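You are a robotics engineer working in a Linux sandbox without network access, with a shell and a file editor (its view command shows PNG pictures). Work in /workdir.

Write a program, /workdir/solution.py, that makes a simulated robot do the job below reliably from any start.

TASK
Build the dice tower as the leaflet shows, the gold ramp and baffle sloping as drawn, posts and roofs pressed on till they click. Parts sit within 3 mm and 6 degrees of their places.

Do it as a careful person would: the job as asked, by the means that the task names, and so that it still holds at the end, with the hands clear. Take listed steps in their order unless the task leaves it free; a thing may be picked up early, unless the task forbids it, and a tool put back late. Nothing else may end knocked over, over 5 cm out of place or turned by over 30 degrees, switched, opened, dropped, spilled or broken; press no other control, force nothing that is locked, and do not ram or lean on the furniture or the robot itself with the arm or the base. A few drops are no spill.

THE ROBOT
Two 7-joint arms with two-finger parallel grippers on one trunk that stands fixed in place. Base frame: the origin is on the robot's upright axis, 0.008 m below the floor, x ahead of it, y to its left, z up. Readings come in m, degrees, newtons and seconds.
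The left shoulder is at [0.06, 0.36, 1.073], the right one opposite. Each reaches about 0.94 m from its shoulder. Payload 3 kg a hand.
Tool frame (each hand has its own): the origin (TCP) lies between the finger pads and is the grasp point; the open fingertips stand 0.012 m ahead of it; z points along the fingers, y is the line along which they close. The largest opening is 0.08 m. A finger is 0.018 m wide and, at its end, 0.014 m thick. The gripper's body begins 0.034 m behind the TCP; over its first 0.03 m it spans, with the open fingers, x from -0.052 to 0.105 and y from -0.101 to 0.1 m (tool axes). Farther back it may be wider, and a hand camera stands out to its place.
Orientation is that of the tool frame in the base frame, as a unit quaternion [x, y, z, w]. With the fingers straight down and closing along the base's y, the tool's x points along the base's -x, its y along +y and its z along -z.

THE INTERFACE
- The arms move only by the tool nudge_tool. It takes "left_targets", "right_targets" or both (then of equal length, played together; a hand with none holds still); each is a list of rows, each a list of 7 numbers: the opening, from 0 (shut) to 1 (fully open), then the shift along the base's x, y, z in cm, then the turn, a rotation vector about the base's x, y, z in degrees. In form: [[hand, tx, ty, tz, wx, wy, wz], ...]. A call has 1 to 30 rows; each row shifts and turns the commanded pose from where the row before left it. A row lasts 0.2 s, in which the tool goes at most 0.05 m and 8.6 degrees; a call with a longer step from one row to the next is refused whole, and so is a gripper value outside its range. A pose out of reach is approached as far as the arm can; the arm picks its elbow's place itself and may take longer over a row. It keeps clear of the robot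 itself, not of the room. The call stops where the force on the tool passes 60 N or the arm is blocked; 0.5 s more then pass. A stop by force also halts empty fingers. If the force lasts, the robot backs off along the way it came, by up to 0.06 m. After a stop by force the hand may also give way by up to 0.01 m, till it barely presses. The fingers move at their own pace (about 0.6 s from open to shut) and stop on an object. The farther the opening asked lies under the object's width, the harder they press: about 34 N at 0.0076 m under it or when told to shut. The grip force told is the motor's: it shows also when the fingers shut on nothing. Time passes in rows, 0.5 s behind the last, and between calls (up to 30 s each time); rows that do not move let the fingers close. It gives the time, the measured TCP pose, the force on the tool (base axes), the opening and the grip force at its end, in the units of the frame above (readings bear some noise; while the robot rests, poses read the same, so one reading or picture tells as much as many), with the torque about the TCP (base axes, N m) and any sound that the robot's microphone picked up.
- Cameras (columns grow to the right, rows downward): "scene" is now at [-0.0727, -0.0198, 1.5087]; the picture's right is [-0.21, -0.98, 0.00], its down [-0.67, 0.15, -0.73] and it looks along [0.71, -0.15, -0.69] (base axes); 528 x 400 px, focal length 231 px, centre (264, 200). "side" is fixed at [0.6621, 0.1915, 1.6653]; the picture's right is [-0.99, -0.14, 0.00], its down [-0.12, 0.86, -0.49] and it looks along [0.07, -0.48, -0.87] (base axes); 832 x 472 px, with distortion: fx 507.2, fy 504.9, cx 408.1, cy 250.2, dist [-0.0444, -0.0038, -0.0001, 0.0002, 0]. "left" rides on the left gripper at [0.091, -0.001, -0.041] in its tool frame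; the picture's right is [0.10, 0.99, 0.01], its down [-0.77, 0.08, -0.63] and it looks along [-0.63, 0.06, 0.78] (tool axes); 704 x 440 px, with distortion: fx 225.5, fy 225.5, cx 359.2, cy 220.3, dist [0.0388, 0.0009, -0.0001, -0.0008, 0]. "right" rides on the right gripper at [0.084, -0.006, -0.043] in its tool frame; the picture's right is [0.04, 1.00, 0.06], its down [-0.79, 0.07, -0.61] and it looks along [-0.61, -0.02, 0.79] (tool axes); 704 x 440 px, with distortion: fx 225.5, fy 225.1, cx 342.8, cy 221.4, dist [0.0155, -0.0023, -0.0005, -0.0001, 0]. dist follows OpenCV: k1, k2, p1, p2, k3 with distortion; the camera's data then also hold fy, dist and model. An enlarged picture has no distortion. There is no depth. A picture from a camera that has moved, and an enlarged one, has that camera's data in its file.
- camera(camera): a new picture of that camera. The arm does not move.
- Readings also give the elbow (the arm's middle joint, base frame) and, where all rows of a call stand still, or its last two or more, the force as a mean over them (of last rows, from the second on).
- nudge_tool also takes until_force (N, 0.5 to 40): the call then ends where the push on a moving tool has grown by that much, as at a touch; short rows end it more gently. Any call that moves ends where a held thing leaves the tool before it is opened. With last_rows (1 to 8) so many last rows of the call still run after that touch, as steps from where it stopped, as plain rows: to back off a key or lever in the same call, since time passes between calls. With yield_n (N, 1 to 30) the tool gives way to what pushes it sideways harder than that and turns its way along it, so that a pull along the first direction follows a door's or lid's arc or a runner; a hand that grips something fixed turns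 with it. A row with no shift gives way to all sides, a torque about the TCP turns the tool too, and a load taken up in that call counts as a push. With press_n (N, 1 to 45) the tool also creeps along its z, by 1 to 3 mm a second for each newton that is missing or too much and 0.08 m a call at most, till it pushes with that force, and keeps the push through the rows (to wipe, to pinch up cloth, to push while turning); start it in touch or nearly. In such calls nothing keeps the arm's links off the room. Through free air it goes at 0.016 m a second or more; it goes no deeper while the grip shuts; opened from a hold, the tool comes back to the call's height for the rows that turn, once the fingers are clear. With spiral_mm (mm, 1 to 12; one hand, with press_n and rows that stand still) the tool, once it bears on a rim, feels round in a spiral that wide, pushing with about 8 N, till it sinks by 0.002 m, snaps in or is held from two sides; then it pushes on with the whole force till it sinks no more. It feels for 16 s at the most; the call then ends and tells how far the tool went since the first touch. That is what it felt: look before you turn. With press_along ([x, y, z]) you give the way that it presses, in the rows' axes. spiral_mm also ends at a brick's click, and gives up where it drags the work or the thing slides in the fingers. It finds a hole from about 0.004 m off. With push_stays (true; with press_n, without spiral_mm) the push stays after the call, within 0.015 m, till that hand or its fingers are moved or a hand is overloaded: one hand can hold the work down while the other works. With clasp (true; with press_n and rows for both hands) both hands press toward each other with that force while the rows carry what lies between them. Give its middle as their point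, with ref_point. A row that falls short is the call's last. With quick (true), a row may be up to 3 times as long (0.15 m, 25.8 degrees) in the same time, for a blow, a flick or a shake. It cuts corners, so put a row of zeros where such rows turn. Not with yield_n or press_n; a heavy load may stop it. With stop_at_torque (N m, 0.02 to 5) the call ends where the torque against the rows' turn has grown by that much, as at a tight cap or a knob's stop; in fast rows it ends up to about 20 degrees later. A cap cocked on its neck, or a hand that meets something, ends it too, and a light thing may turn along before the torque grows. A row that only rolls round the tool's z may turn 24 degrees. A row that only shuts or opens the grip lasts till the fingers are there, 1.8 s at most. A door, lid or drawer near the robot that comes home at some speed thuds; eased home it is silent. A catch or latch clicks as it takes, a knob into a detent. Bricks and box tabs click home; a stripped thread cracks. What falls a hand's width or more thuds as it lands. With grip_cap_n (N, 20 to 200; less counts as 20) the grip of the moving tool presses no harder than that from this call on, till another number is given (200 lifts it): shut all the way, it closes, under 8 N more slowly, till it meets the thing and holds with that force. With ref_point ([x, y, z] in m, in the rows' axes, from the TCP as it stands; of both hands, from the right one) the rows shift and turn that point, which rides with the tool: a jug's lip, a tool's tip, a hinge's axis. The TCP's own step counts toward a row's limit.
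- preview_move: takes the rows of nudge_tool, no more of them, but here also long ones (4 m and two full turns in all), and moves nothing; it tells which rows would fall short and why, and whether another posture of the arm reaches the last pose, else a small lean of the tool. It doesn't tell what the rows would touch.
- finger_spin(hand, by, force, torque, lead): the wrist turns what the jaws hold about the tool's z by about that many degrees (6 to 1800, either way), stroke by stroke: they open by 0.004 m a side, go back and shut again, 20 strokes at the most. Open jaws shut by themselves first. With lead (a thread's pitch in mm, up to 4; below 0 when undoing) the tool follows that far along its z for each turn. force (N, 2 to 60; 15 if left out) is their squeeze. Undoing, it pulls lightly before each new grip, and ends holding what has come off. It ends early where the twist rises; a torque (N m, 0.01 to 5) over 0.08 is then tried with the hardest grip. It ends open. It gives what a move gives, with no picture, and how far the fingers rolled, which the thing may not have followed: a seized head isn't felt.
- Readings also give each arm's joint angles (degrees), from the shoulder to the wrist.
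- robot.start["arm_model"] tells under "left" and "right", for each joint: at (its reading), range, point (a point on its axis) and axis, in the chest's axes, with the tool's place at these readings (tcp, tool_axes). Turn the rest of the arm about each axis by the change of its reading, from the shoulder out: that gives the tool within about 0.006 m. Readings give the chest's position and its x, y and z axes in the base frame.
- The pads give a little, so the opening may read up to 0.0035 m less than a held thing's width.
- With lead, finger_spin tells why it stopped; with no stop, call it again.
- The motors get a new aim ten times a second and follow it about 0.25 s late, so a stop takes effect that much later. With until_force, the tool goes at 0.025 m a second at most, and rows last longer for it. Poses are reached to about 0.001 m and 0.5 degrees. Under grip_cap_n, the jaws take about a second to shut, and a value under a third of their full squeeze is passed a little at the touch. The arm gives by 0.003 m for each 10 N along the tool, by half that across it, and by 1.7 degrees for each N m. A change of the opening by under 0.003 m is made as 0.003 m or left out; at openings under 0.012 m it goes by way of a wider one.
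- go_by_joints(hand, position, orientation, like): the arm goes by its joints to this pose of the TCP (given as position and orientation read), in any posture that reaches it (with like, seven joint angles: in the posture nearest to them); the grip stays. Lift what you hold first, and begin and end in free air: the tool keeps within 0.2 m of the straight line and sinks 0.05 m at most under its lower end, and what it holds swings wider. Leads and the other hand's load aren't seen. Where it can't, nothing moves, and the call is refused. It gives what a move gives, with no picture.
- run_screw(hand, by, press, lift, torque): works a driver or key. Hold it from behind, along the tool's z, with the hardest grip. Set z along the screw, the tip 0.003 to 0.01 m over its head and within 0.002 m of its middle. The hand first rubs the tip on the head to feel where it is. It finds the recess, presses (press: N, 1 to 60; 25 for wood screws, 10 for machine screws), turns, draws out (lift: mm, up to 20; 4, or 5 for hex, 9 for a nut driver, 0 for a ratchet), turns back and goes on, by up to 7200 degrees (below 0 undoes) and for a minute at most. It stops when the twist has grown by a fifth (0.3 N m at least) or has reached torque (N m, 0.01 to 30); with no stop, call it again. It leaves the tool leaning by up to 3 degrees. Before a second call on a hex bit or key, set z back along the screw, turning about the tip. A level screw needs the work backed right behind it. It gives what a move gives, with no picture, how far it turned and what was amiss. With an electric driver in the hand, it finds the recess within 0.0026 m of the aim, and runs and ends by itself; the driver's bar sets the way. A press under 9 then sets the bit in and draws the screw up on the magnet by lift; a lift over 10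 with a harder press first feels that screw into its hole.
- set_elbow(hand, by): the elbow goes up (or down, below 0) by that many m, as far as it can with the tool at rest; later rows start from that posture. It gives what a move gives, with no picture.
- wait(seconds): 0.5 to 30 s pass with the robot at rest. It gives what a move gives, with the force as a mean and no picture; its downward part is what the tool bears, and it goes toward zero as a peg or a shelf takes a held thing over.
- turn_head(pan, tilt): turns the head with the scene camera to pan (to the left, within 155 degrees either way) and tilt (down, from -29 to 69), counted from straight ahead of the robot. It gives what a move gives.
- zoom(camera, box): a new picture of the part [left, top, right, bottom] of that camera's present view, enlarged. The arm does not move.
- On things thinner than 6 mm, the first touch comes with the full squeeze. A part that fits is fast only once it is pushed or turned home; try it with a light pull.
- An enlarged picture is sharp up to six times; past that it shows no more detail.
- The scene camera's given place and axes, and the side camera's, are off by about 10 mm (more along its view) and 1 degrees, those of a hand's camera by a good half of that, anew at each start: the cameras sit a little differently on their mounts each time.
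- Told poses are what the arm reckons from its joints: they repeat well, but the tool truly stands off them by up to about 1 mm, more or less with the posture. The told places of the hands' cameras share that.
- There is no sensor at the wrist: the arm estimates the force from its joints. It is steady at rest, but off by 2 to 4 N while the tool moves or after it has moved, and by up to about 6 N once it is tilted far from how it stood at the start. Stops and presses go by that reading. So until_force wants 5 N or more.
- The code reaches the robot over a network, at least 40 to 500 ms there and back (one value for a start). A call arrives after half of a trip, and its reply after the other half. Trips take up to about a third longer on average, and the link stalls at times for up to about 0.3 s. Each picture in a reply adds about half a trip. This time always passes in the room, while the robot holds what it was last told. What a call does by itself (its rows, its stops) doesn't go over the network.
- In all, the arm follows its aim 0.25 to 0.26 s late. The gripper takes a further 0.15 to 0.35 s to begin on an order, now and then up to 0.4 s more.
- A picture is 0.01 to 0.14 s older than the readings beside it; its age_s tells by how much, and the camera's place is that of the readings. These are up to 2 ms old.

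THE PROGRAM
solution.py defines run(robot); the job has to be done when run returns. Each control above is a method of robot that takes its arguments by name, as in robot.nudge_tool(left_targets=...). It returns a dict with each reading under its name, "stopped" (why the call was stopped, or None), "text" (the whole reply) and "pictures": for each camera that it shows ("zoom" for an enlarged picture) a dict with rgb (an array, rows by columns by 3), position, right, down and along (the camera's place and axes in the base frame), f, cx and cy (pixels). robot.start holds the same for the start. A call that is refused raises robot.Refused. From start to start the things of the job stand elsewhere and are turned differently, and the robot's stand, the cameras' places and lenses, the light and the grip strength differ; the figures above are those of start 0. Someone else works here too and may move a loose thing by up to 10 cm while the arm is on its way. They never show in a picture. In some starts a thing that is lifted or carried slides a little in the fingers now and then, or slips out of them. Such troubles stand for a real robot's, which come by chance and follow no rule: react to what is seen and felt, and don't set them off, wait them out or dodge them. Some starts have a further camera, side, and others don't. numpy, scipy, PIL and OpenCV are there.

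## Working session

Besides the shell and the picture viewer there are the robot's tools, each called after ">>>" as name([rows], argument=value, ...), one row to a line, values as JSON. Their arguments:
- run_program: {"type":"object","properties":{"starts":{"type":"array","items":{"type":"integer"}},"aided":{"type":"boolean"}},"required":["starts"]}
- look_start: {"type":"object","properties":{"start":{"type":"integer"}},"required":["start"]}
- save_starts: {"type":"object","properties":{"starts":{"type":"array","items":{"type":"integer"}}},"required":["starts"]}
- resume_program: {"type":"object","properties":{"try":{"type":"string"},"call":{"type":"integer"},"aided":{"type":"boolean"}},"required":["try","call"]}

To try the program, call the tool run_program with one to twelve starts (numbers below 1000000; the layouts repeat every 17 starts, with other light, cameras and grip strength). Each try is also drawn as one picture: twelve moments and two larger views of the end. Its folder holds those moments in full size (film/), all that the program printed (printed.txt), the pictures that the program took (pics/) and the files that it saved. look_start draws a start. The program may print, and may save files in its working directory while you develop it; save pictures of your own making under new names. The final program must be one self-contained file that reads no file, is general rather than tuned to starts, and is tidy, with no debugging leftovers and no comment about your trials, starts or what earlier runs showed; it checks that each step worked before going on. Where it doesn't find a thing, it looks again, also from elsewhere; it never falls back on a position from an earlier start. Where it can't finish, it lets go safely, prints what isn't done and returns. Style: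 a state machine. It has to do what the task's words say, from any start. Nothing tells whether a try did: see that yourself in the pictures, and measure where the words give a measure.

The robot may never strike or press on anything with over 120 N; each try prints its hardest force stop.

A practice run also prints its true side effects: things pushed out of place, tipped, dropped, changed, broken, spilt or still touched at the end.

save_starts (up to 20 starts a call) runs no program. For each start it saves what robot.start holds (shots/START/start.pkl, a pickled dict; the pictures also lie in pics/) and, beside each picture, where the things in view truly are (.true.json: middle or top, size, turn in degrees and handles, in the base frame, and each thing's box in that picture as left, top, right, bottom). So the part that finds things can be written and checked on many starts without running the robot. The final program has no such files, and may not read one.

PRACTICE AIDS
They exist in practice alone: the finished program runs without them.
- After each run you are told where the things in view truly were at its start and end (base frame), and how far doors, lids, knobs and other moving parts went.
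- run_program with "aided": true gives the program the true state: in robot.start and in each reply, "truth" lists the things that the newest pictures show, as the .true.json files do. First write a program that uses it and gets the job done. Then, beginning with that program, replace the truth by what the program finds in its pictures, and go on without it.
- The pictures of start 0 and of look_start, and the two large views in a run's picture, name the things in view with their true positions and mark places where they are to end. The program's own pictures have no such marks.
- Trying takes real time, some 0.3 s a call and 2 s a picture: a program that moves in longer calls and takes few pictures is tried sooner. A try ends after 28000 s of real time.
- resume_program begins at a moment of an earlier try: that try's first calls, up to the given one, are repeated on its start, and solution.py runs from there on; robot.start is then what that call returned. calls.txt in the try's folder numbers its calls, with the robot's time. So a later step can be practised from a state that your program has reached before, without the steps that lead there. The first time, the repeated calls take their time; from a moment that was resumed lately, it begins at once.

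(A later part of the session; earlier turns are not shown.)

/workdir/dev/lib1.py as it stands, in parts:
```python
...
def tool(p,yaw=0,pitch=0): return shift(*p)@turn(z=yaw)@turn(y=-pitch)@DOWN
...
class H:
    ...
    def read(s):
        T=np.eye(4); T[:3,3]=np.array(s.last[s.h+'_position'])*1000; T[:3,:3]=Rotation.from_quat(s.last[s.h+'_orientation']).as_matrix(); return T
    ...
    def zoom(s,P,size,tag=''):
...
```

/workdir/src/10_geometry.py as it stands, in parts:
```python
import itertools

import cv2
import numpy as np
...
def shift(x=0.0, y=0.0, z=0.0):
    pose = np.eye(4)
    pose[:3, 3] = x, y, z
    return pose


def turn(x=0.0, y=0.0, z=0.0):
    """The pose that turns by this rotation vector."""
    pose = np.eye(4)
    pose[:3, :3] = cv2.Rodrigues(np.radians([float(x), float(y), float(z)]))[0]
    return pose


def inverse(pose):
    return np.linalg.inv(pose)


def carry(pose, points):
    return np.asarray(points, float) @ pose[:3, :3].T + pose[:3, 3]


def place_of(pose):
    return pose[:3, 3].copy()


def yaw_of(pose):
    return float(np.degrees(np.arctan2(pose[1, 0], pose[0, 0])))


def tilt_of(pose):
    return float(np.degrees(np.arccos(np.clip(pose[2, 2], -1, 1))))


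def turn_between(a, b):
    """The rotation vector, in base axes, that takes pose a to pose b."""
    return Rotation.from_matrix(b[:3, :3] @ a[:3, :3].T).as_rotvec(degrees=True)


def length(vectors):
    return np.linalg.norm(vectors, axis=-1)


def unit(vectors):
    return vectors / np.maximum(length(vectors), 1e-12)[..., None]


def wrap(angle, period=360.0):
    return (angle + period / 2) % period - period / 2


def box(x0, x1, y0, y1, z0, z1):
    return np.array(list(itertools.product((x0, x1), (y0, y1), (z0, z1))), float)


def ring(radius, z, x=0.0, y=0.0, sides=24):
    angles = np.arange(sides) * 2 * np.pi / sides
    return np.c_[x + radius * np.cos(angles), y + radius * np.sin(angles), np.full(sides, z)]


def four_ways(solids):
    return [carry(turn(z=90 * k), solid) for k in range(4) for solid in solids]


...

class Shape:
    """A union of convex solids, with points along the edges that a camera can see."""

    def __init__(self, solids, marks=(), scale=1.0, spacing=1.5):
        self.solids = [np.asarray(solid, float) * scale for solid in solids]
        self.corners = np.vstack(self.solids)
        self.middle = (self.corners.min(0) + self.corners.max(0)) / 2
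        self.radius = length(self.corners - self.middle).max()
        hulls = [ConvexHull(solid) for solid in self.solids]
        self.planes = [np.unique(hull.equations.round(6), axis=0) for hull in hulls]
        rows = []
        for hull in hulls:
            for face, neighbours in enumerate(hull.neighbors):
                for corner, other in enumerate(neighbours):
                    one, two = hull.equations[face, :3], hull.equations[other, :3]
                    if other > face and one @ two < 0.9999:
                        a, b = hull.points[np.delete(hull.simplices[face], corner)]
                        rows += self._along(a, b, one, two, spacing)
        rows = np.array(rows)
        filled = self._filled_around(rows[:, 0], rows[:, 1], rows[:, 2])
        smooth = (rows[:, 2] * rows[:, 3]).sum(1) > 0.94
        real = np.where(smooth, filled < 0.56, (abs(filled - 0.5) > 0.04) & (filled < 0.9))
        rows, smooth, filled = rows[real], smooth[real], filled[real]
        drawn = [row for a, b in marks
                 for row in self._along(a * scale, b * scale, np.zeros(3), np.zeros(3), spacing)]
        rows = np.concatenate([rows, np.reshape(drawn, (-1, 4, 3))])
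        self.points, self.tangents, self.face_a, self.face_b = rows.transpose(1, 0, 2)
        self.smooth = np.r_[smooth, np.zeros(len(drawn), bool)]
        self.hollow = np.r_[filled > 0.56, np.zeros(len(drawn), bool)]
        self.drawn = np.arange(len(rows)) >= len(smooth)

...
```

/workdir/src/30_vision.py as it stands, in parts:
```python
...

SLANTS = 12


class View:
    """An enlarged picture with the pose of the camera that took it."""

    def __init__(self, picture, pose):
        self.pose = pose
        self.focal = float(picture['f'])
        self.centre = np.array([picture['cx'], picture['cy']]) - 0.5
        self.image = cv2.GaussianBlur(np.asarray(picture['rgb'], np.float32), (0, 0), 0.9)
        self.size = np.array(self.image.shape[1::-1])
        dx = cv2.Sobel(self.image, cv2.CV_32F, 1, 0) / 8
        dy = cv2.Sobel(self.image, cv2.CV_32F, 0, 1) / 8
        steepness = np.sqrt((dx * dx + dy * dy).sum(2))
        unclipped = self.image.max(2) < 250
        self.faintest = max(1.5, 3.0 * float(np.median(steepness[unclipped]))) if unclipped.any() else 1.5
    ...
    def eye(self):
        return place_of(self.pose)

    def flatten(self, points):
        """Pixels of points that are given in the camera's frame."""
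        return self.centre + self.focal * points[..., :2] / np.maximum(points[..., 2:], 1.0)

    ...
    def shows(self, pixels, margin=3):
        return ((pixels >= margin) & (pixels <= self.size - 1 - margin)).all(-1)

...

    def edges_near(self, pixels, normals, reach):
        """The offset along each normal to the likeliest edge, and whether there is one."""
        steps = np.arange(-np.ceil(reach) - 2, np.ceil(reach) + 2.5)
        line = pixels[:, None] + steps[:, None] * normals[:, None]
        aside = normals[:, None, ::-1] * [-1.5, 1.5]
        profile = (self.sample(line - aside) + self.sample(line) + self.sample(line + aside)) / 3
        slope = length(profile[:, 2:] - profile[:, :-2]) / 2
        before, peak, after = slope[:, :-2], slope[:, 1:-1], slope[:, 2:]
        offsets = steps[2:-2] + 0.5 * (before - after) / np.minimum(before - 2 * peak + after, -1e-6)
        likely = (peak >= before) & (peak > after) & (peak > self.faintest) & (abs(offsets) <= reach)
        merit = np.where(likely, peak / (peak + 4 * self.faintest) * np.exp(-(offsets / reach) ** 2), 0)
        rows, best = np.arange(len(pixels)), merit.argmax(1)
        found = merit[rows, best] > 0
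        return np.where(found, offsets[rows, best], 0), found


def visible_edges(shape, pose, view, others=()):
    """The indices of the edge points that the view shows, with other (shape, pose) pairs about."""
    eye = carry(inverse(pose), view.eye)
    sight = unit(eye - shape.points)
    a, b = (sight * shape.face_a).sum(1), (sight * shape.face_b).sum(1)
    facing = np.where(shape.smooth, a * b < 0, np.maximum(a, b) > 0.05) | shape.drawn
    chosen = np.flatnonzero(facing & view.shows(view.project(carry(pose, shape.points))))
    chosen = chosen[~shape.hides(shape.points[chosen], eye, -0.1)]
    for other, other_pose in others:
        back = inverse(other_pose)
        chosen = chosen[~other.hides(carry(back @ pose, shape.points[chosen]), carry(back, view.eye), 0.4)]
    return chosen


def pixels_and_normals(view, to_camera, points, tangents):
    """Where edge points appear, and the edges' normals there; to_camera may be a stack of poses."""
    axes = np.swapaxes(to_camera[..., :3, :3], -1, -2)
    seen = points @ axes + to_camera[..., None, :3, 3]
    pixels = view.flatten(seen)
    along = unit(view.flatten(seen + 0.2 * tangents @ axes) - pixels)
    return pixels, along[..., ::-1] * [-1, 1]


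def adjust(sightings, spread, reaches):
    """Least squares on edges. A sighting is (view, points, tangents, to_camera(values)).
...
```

```bash
cd /workdir && python3 - <<'EOF'
s=open('src/10_geometry.py').read()
s=s.replace('''import itertools

import cv2''','''import functools
import itertools
from dataclasses import dataclass

import cv2''')
s=s.replace('''def inverse(pose):''','''def moved(values):
    """The pose of three shifts and a rotation vector."""
    return shift(*values[:3]) @ turn(*values[3:6])


def inverse(pose):''')
s=s.replace('''def four_ways(solids):''','''def prism(profile, y0, y1):
    return np.array([(x, y, z) for x, z in profile for y in (y0, y1)], float)


def hull(*corners):
    return np.vstack(corners)


def four_ways(solids):''')
s=s.replace('''class Shape:''','''def rectangle(x0, x1, y0, y1):
    return np.array([(x0, y0, 0), (x1, y0, 0), (x1, y1, 0), (x0, y1, 0)], float)


def span(reach, step):
    return np.arange(-(reach // step), reach // step + 1) * float(step)


def grid(*axes):
    return np.stack(np.meshgrid(*axes, indexing='ij'), -1).reshape(-1, len(axes)).astype(float)


def surface(solids, spacing):
    """Points all over the faces of convex solids."""
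    points = []
    for solid in solids:
        for a, b, c in solid[ConvexHull(solid).simplices]:
            steps = np.linspace(0, 1, 2 + int(2 * max(length(b - a), length(c - a)) / spacing))
            shares = grid(steps, steps)
            points.append(a + shares[shares.sum(1) < 1.001] @ [b - a, c - a])
    points = np.vstack(points)
    return np.vstack([points[np.unique(np.round(points / spacing), axis=0, return_index=True)[1]], *solids])


class Shape:''')
s=s.replace("hulls = [ConvexHull(solid) for solid in self.solids]","meshes = [ConvexHull(solid) for solid in self.solids]").replace("hull.equations","mesh.equations").replace("for hull in hulls","for mesh in meshes").replace("hull.neighbors","mesh.neighbors").replace("hull.points","mesh.points")
open('src/10_geometry.py','w').write(s)
EOF
cat > src/20_kit.py <<'EOF'


# ----------------------------------------------------------------- the kit

DOWN = turn(y=180)
PAD_MIDDLE = 3.0
PLINTH = 16.0
CORNER = 38.0
SLOTS = (-66.0, -22.0, 22.0, 66.0)
SLOT_FLOOR = 4.0


@dataclass(eq=False)
class Grip:
    """The tool's pose in a part's frame, the width there, and how much less this grip is liked."""
    pose: np.ndarray
    width: float
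    cost: float

    @property
    def opening(self):
        return max(self.width + 9, 15.0)


class Kind:
    """A sort of part. Its turns leave it looking the same; its rests are how it can lie."""

    def __init__(self, name, colour, scale, solids, marks=(), turns=1, holds=(), tips=()):
        self.name, self.colour = name, colour
        self.shape = Shape(solids, marks, scale)
        self.turns = [turn(z=360 * k / turns) for k in range(turns)]
        self.grips = [
            Grip(shift(*np.multiply(point, scale)) @ turn(z=heading) @ turn(y=-lean) @ DOWN @ shift(z=-PAD_MIDDLE),
                 width * scale, cost)
            for point, headings, leans, width, cost in holds for heading in headings for lean in leans]
        self.rests = [shift(z=-carry(tip, self.shape.corners)[:, 2].min()) @ tip for tip in (np.eye(4), *tips)]


@dataclass(eq=False)
class Seat:
    """A part's place in the courtyard's frame.

    Ledges are the heights over that place at which a badly aimed part lands.
    From as high as slide the part is guided, and gets home by itself.
    """
    kind: Kind
    pose: np.ndarray
    ledges: tuple
    slide: float
    clicks: bool


class Kit:
    """The parts at the size that this kit has, and the leaflet's steps."""

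    def __init__(self, scale):
        self.scale = scale
        self.courtyard = self._courtyard()
        self.ramp, self.baffle = self._ramp(), self._baffle()
        self.post, self.crown, self.roof = self._post(), self._crown(), self._roof()
        self.gate, self.plain, self.window = map(self._wall, ('gate wall', 'plain wall', 'window wall'))
        self.post_rack = Kind('post rack', 'warm', scale, [box(-93, 93, -18, 18, 0, 15.3)], turns=2)
        self.wall_rack = Kind('wall rack', 'warm', scale, [box(-90, 90, -42, 42, 0, 15.3)], turns=2)
        sides = range(4)
        self.steps = [
            self._seats(self.ramp, (0, 0, -3), [0], [3]),
            self._seats(self.post, (CORNER, CORNER, -10), sides, [10], clicks=True),
            self._seats(self.gate, (-CORNER, 0, 0), [0], [119, 105], slide=90),
            self._seats(self.plain, (-CORNER, 0, 0), [1, 2, 3], [119, 105], slide=90),
            self._seats(self.baffle, (0, 0, 50), [0], [69, 55]),
            self._seats(self.window, (-CORNER, 0, 54), sides, [65, 51], slide=36),
            self._seats(self.crown, (0, 0, 105), [0], [14]),
            self._seats(self.roof, (CORNER, CORNER, 110), sides, [9], clicks=True)]

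    def _seats(self, kind, place, sides, ledges, slide=0, clicks=False):
        return [Seat(kind, turn(z=90 * side) @ shift(*np.multiply(place, self.scale)),
                     tuple(np.multiply(ledges, self.scale)), slide * self.scale, clicks) for side in sides]

    def _courtyard(self):
        """Its origin is the tower's middle on the plinth, with the lawn toward -x."""
        solids = [box(-56, 56, -56, 56, -14, 0), box(-146, -56, -56, 56, -14, -10), box(-146, -140, -56, 56, -14, 10)]
        solids += [box(-146, -140, y, y + 12, 10, 14) for y in range(-56, 45, 20)]
        for y in (-56, 50):
            solids.append(box(-146, -58, y, y + 6, -14, 10))
            solids += [box(x, x + 12, y, y + 6, 10, 14) for x in range(-130, -69, 20)]
        hollows = [rectangle(-27.5, 27.5, -25.5, 25.5)] + four_ways([rectangle(28.7, 47.3, 28.7, 47.3)])
        holds = [((x, y, 4), (0, 180), (-15, 0, 15), 6, cost) for x, cost in ((-72, 0), (-114, 2)) for y in (-53, 53)]
        holds.append(((-143, 0, 4), (90, 270), (-15, 0, 15), 6, 4))
        return Kind('courtyard', 'green', self.scale, solids, sum(map(outline, hollows), []), holds=holds)

    def _ramp(self):
        wedge = prism([(-27, 0), (-27, 4.5), (17, 32), (27, 32), (27, 0)], -25, 25)
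        return Kind('ramp', 'warm', self.scale, [wedge], holds=[((12, 0, 16), (0, 180), span(60, 10), 50, 0)])

    def _baffle(self):
        solids = [box(-43, -24, -28.2, 28.2, 0, 4), box(24, 43, -28.2, 28.2, 0, 4),
                  box(-24, 24, 24, 43, 0, 4), box(-24, 24, -43, -24, 0, 4),
                  prism([(-27, 0), (-27, 30), (-20, 30), (-1, 5), (-1, 0)], -24, 24)]
        return Kind('baffle', 'warm', self.scale, solids, holds=[((-15, 0, 17), (0, 180), span(40, 5), 48, 0)])

    def _post(self):
        solids = four_ways([hull(box(2.45, 9, 2.45, 9, 10, 111), box(4.3, 9, 4.3, 9, 115, 115))])
        solids += [box(-9, 9, -9, 9, 0.7, 10), box(-4.7, 4.7, -4.7, 4.7, 0, 115),
                   hull(ring(4, 115), ring(4, 126), ring(2.6, 129))]
        return Kind('post', 'blue', self.scale, solids, turns=4, holds=[((0, 0, 102), (0,), span(50, 5), 18, 0)])

    def _wall(self, name):
        top = hull(box(-2, 2, -33, 33, 40, 47), box(-1, 1, -31.5, 31.5, 50, 50))
        bays = [(-33, -21), (21, 33)] if name == 'gate wall' else [(-33, 33)]
        solids = [top] + [hull(box(-2, 2, a, b, 3, 40), box(-1, 1, max(a, -31.5), min(b, 31.5), 0, 0)) for a, b in bays]
        holds = [((0, 0, 48), (90,), span(20, 10), 4, 0), ((0, 0, 47), (0,), span(50, 5), 66, 1)]
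        return Kind(name, 'warm', self.scale, solids, turns=2, holds=holds)

    def _crown(self):
        side = [box(27, 52, -52, 52, 0, 5), box(46, 52, -22, 22, 5, 14)]
        side += [box(46, 52, y, y + 10, 14, 19) for y in (-22, -5, 12)]
        holes = sum(map(outline, four_ways([ring(4.7, 5, CORNER, CORNER)])), [])
        return Kind('crown', 'blue', self.scale, four_ways(side), holes, turns=4,
                    holds=[((49, 0, 16.5), (90, 270), (0,), 6, 0)])

    def _roof(self):
        solids = [hull(ring(12.1, 0), ring(12.1, 16)), hull(ring(12.55, 16), ring(6, 26.6)),
                  hull(ring(6, 26.6), ring(0.8, 40))]
        return Kind('roof', 'red', self.scale, solids, turns=24, holds=[((0, 0, 14), (0,), span(50, 10), 24.5, 0)])
EOF
python3 - <<'EOF'
s=open('/workdir/src/30_vision.py').read()
s=s.replace('''SLANTS = 12
''','''SLANTS = 12
# For each colour: its hue, how far the hue may be off, and its least saturation.
COLOURS = {'red': (1, 17, 0.45), 'warm': (43, 24, 0.28), 'green': (135, 45, 0.2), 'blue': (222, 28, 0.25)}
''')
s=s.replace('''    """An enlarged picture with the pose of the camera that took it."""

    def __init__(self, picture, pose):
        self.pose = pose
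''','''    """An enlarged picture, with the camera's pose and the (shape, pose) pairs that ride before it."""

    def __init__(self, picture, pose, blockers=(), white=1.0):
        self.pose, self.blockers, self.white = pose, list(blockers), white
''')
s=s.replace('''    def edges_near(self''','''    def coloured(self, colour):
        middle, width, least = COLOURS[colour]
        hue, saturation, value = cv2.split(cv2.cvtColor(self.image / np.float32(self.white), cv2.COLOR_RGB2HSV))
        mask = (abs(wrap(hue - middle)) < width) & (saturation > least) & (value > 20)
        return cv2.morphologyEx(mask.astype(np.uint8), cv2.MORPH_OPEN, np.ones((3, 3))) > 0

    def covered(self, pairs, grow=0):
        """The pixels that these (shape, pose) pairs cover, widened by so many."""
        mask = np.zeros(self.image.shape[:2], np.uint8)
        for shape, pose in pairs:
            for solid in shape.solids:
                seen = carry(inverse(self.pose) @ pose, solid)
                if seen[:, 2].min() > 10:
                    cv2.fillConvexPoly(mask, cv2.convexHull(self.flatten(seen).round().astype(np.int32)), 1)
        return cv2.dilate(mask, np.ones((2 * int(grow) + 1,) * 2)) > 0

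    def per_mm(self, point):
        return self.focal / max(carry(inverse(self.pose), point)[2], 20.0)

    def closeness(self, to_camera, points, tangents, tolerance):
        """For a stack of poses, how well the edge points fall on edges, from 0 to 1."""
        pixels, normals = pixels_and_normals(self, to_camera, points, tangents)
        slant = np.round(np.arctan2(normals[..., 1], normals[..., 0]) * SLANTS / np.pi).astype(int) % SLANTS
        cell = np.clip(pixels.round().astype(int), 0, self.size - 1)
        gap = self.gaps[slant, cell[..., 1], cell[..., 0]] / 4
        return (np.maximum(1 - gap / tolerance, 0) * self.shows(pixels)).mean(-1)

    def edges_near(self''')
s=s.replace('''    for other, other_pose in others:
        back''','''    for other, other_pose in [*others, *view.blockers]:
        back''')
s=s.replace('''def pixels_and_normals(''','''def edges_of(pairs, view, others=(), most=700):
    """Points and tangents of the visible edges of several (shape, pose) pairs, in the base frame."""
    points, tangents = [], []
    for k, (shape, pose) in enumerate(pairs):
        chosen = visible_edges(shape, pose, view, [*pairs[:k], *pairs[k + 1:], *others])
        points.append(carry(pose, shape.points[chosen]))
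        tangents.append(shape.tangents[chosen] @ pose[:3, :3].T)
    points, tangents = np.vstack(points), np.vstack(tangents)
    some = np.linspace(0, len(points) - 1, min(len(points), most)).astype(int)
    return points[some], tangents[some]


def pixels_and_normals(''')
s+='''

def all_moved(change, pairs):
    return [(shape, change @ pose) for shape, pose in pairs]


def refit(pairs, views, others, frame, spread, reaches=(2.0, 1.4, 1.0, 0.6, 0.4)):
    """Fits a rigid group by small shifts and turns in a frame.

    Returns the change of its poses and the share of its edges that was found.
    """
    def change(values):
        return frame @ moved(values) @ inverse(frame)

    sightings = [(view, *edges_of(pairs, view, others), lambda values, view=view: inverse(view.pose) @ change(values))
                 for view in views]
    sightings = [sighting for sighting in sightings if len(sighting[1]) >= 12]
    if not sightings:
        return np.eye(4), 0.0
    values, matched = adjust(sightings, spread, reaches)
    return change(values), float(np.concatenate(matched).mean())


def sweep(pairs, view, others, pivot, twists, shifts, tolerance, keep):
    """Tries a group at each twist about the pivot with each shift; returns the best distinct changes."""
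    found, drawn_at = [], None
    for twist in twists:
        turned = shift(*pivot) @ twist @ shift(*-pivot)
        if drawn_at is None or length(turn_between(drawn_at, turned)) > 17:
            drawn_at = turned
            points, tangents = edges_of(all_moved(turned, pairs), view, others, 140)
        if len(points) < 12:
            continue
        stack = np.repeat([turned], len(shifts), 0)
        stack[:, :3, 3] += shifts
        scores = view.closeness(inverse(view.pose) @ stack @ inverse(drawn_at), points, tangents,
                                max(2.0, tolerance * view.per_mm(pivot)))
        found += [(scores[k], stack[k]) for k in np.argsort(-scores)[:12]]
    best = []
    probe = pivot + 25 * np.vstack([np.eye(3), -np.eye(3)])
    for _, change in sorted(found, key=lambda entry: -entry[0]):
        if all(length(carry(change, probe) - carry(other, probe)).max() > 2 * tolerance for other in best):
            best.append(change)
        if len(best) == keep:
            break
    return best


def best_fit(pairs, views, others, frame, spread, guesses, reaches=(3.0, 2.0, 1.4, 1.0, 0.6, 0.4)):
    """Refits a group from each guessed change; returns the best change and its share of edges."""
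    results = [(np.eye(4), 0.0)]
    for guess in guesses:
        change, share = refit(all_moved(guess, pairs), views, others, guess @ frame, spread, reaches)
        results.append((change @ guess, share))
    return max(results, key=lambda result: result[1])
'''
open('/workdir/src/30_vision.py','w').write(s)
EOF
cat > src/40_arm.py <<'EOF'


# ---------------------------------------------------------------- the arms

UPPER_ARM, FOREARM, FOREARM_KINK = 326.6, 392.8, 12.1
WRIST_BACK, WRIST_ASIDE = 207.0, 88.0
FULLY_OPEN = 80.0
TOUCH_N = 8


def pad_solids():
    """A finger's pad with its crossed grooves; its face is at y = 0."""
    angles = np.radians(np.arange(0, 91, 15))
    arc = list(zip(4.35 + 4.4 * np.cos(angles), 7.1 + 4.4 * np.sin(angles)))
    half = [prism([(0, -6), (8.75, -6), (0, 11.5)] + arc, 1.5, 9.5),
            hull(box(0, 8.75, 1.5, 1.5, -6, 2.8), box(2.3, 8.75, 0, 0, -6, 0.5)),
            hull(prism([(0, 11.5), (8.75, 2.8), (0, 2.8)] + arc, 1.5, 1.5),
                 prism([(2.3, 11.5), (8.75, 5.1), (2.3, 5.1)] + arc, 0, 0))]
    return half + [solid * [-1, 1, 1] for solid in half]


PAD = Shape(pad_solids(), spacing=0.8)
LINK = Shape([hull(box(-9, 9, 7.5, 14, -6, -6), box(-10.5, 10.5, 17, 26, -22, -22)),
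              box(-10.5, 10.5, 11, 26, -34, -22)], spacing=3)
FINGER = Shape([hull(box(-9, 9, 0, 14, -6, 9), box(-6, 6, 0, 14, 12, 12))] + LINK.solids, spacing=3)
BODY = Shape([hull(box(-19, 19, -101, 101, -34, -34), box(-23, 23, -103, 103, -60, -60),
                   box(-30, 30, -104, 104, -155, -110)),
              box(-52, -22, -20, 20, -102, -62), box(75, 130, -26, 26, -82, -37),
              hull(box(28, 36, -8, 8, -120, -105), box(85, 92, -14, 14, -75, -60)),
              hull(ring(46, -110, sides=12), ring(46, -200, sides=12))], spacing=4)
BODY_SKIN = np.vstack([BODY.points, surface(BODY.solids, 6)])
WRIST_SKIN = surface([box(-50, WRIST_ASIDE + 50, -55, 55, -55, 52)], 12)
FOREARM_SKIN = surface([box(-300, 45, -125, 125, -55, 55)], 14)


def fingers_at(tool, opening, shape=FINGER):
    return [(shape, tool @ turn(z=side) @ shift(y=opening / 2)) for side in (0, 180)]


@functools.lru_cache(maxsize=None)
def hand_skin(opening):
    skin = np.vstack([FINGER.points, surface(FINGER.solids, 4)])
    return np.vstack([BODY_SKIN] + [carry(pose, skin) for _, pose in fingers_at(np.eye(4), opening)])


def frame_of(origin, x, y):
    pose = shift(*origin)
    pose[:3, :3] = np.c_[x, y, np.cross(x, y)]
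    return pose


def camera_pose(picture):
    right = unit(np.asarray(picture['right'], float))
    return frame_of(1000 * np.asarray(picture['position']), right, unit(np.cross(picture['along'], right)))


class Trouble(Exception):
    """A step did not work out."""


class Arm:
    """One arm with its hand and camera. Moves are reckoned from the measured pose."""

    def __init__(self, robot, side):
        self.robot, self.side, self.reply = robot, side, robot.start
        self.outward = 1 if side == 'left' else -1
        self.shoulder = 1000 * np.add(robot.start['chest position'], robot.start['arm_model'][side]['point'][0])
        self.lens = robot.start['pictures'][side]
        self.mount = inverse(self.pose) @ camera_pose(self.lens)
        self.mount_error = np.eye(4)
        self.white = np.ones(3)
        self.opening = FULLY_OPEN
        self.clicked = False

    def reading(self, name):
        return np.asarray(self.reply[f'{self.side}_{name}'], float)

    @property
    def pose(self):
        pose = shift(*1000 * self.reading('position'))
        pose[:3, :3] = Rotation.from_quat(self.reading('orientation')).as_matrix()
        return pose

    @property
    def width(self):
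        return 1000 * float(self.reading('width'))

    def station(self, ahead, outward):
        """An upright hand at about the shoulder's height."""
        return shift(*self.shoulder + [ahead, outward * self.outward, -10]) @ DOWN

    def bearing(self, point):
        return float(np.degrees(np.arctan2(point[1] - self.shoulder[1], point[0] - self.shoulder[0])))

    def posture(self, tool):
        """With the elbow up: the wrist's and the forearm's frames, and how far the arm is stretched."""
        along = tool[:3, 2]
        flange = tool[:3, 3] - WRIST_BACK * along
        wrist = flange + WRIST_ASIDE * unit(self.shoulder - flange)
        for _ in range(2):
            x, y, z = wrist - self.shoulder
            stretch, level = np.sqrt(x * x + y * y + z * z), np.hypot(x, y)
            bend = np.arccos(np.clip((FOREARM ** 2 + stretch ** 2 - UPPER_ARM ** 2) / (2 * FOREARM * stretch), -1, 1))
            slope = np.arctan2(z, level) - bend - np.radians(FOREARM_KINK)
            forearm = np.array([x / level * np.cos(slope), y / level * np.cos(slope), np.sin(slope)])
            back = unit(along * (forearm @ along) - forearm)
            wrist = flange + WRIST_ASIDE * back
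        hinge = np.cross(along, back)
        return frame_of(flange, back, hinge), frame_of(wrist, forearm, hinge), length(wrist - self.shoulder)

    def roll(self, tool, wrist):
        """The last joint's angle from the middle of its range."""
        return wrap(45 * self.outward - yaw_of(inverse(wrist) @ tool))

    def strain(self, tool):
        """How awkward a pose is for the arm; infinite if it is out of reach."""
        wrist, forearm, stretch = self.posture(tool)
        roll = self.roll(tool, wrist)
        if not 300 < stretch < 708 or abs(roll) > 148 or forearm[:3, 0] @ tool[:3, 2] > 0.95:
            return np.inf
        return (max(stretch - 660, 0) / 40) ** 2 + (roll / 150) ** 4 + (tilt_of(tool @ DOWN) / 20) ** 2

    def between(self, start, goal, step, degrees=7.5):
        """Poses from start to goal, turning the way round that the last joint allows."""
        leans, yaws = [], []
        for pose in (start, goal):
            leans.append(unit(np.cross([0, 0, -1], pose[:3, 2])) * tilt_of(pose @ DOWN))
            yaws.append(yaw_of(turn(*-leans[-1]) @ pose @ DOWN))
        about = [self.roll(pose, self.posture(pose)[0]) + self.bearing(place_of(pose)) for pose in (start, goal)]
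        spin = wrap(yaws[1] - yaws[0] - about[1] + about[0]) + about[1] - about[0]
        way, tip = place_of(goal) - place_of(start), leans[1] - leans[0]
        count = int(np.ceil(max(length(way) / step, (abs(spin) + length(tip)) / degrees, 1)))
        return [shift(*place_of(start) + share * way) @ turn(*leans[0] + share * tip) @ turn(z=yaws[0] + share * spin)
                @ DOWN for share in np.arange(1, count + 1) / count]

    def follow(self, poses, **options):
        """Moves through the poses, a row each. Returns whether it got through without a stop."""
        rows = [np.r_[self.opening / FULLY_OPEN, (place_of(b) - place_of(a)) / 10, turn_between(a, b)].tolist()
                for a, b in zip([self.pose] + poses, poses)]
        for first in range(0, len(rows), 30):
            self.reply = self.robot.nudge_tool(**{f'{self.side}_targets': rows[first:first + 30]}, **options)
            heard = [line for line in self.reply['text'].splitlines() if line.startswith('heard')]
            self.clicked |= any('snap' in line or 'click' in line for line in heard)
            if self.reply['stopped']:
                return False
        return True

    def glide(self, goal, step=12, **options):
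        return self.follow(self.between(self.pose, goal, step), **options)

    def rise(self, height, step=12, **options):
        return self.glide(shift(z=height) @ self.pose, step, **options)

    def set_fingers(self, opening):
        self.opening = min(opening, FULLY_OPEN)
        self.follow([self.pose] * 3)

    def look(self, points=None, margin=12.0):
        """An enlarged picture round these points, or the camera's whole view."""
        size = np.array(self.lens['rgb'].shape[1::-1], float) - 0.1
        middle, extent = size / 2, size
        if points is not None:
            seen = carry(inverse(self.pose @ self.mount @ self.mount_error), np.reshape(points, (-1, 3)))
            per_mm = self.lens['f'] / np.maximum(seen[:, 2:], 20)
            pixels = seen[:, :2] * per_mm + [self.lens['cx'], self.lens['cy']]
            low, high = (pixels - margin * per_mm).min(0).clip(0, size), (pixels + margin * per_mm).max(0).clip(0, size)
            middle, extent = (low + high) / 2, size * np.clip(((high - low) / size).max(), 1 / 6, 1)
        corner = np.clip(middle - extent / 2, 0, size - extent)
        self.reply = {**self.reply, **self.robot.zoom(camera=self.side, box=np.r_[corner, corner + extent].tolist())}
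        picture = self.reply['pictures']['zoom']
        return View(picture, camera_pose(picture) @ self.mount_error, fingers_at(self.pose, self.width), self.white)
EOF
```

```text
(no output)
```

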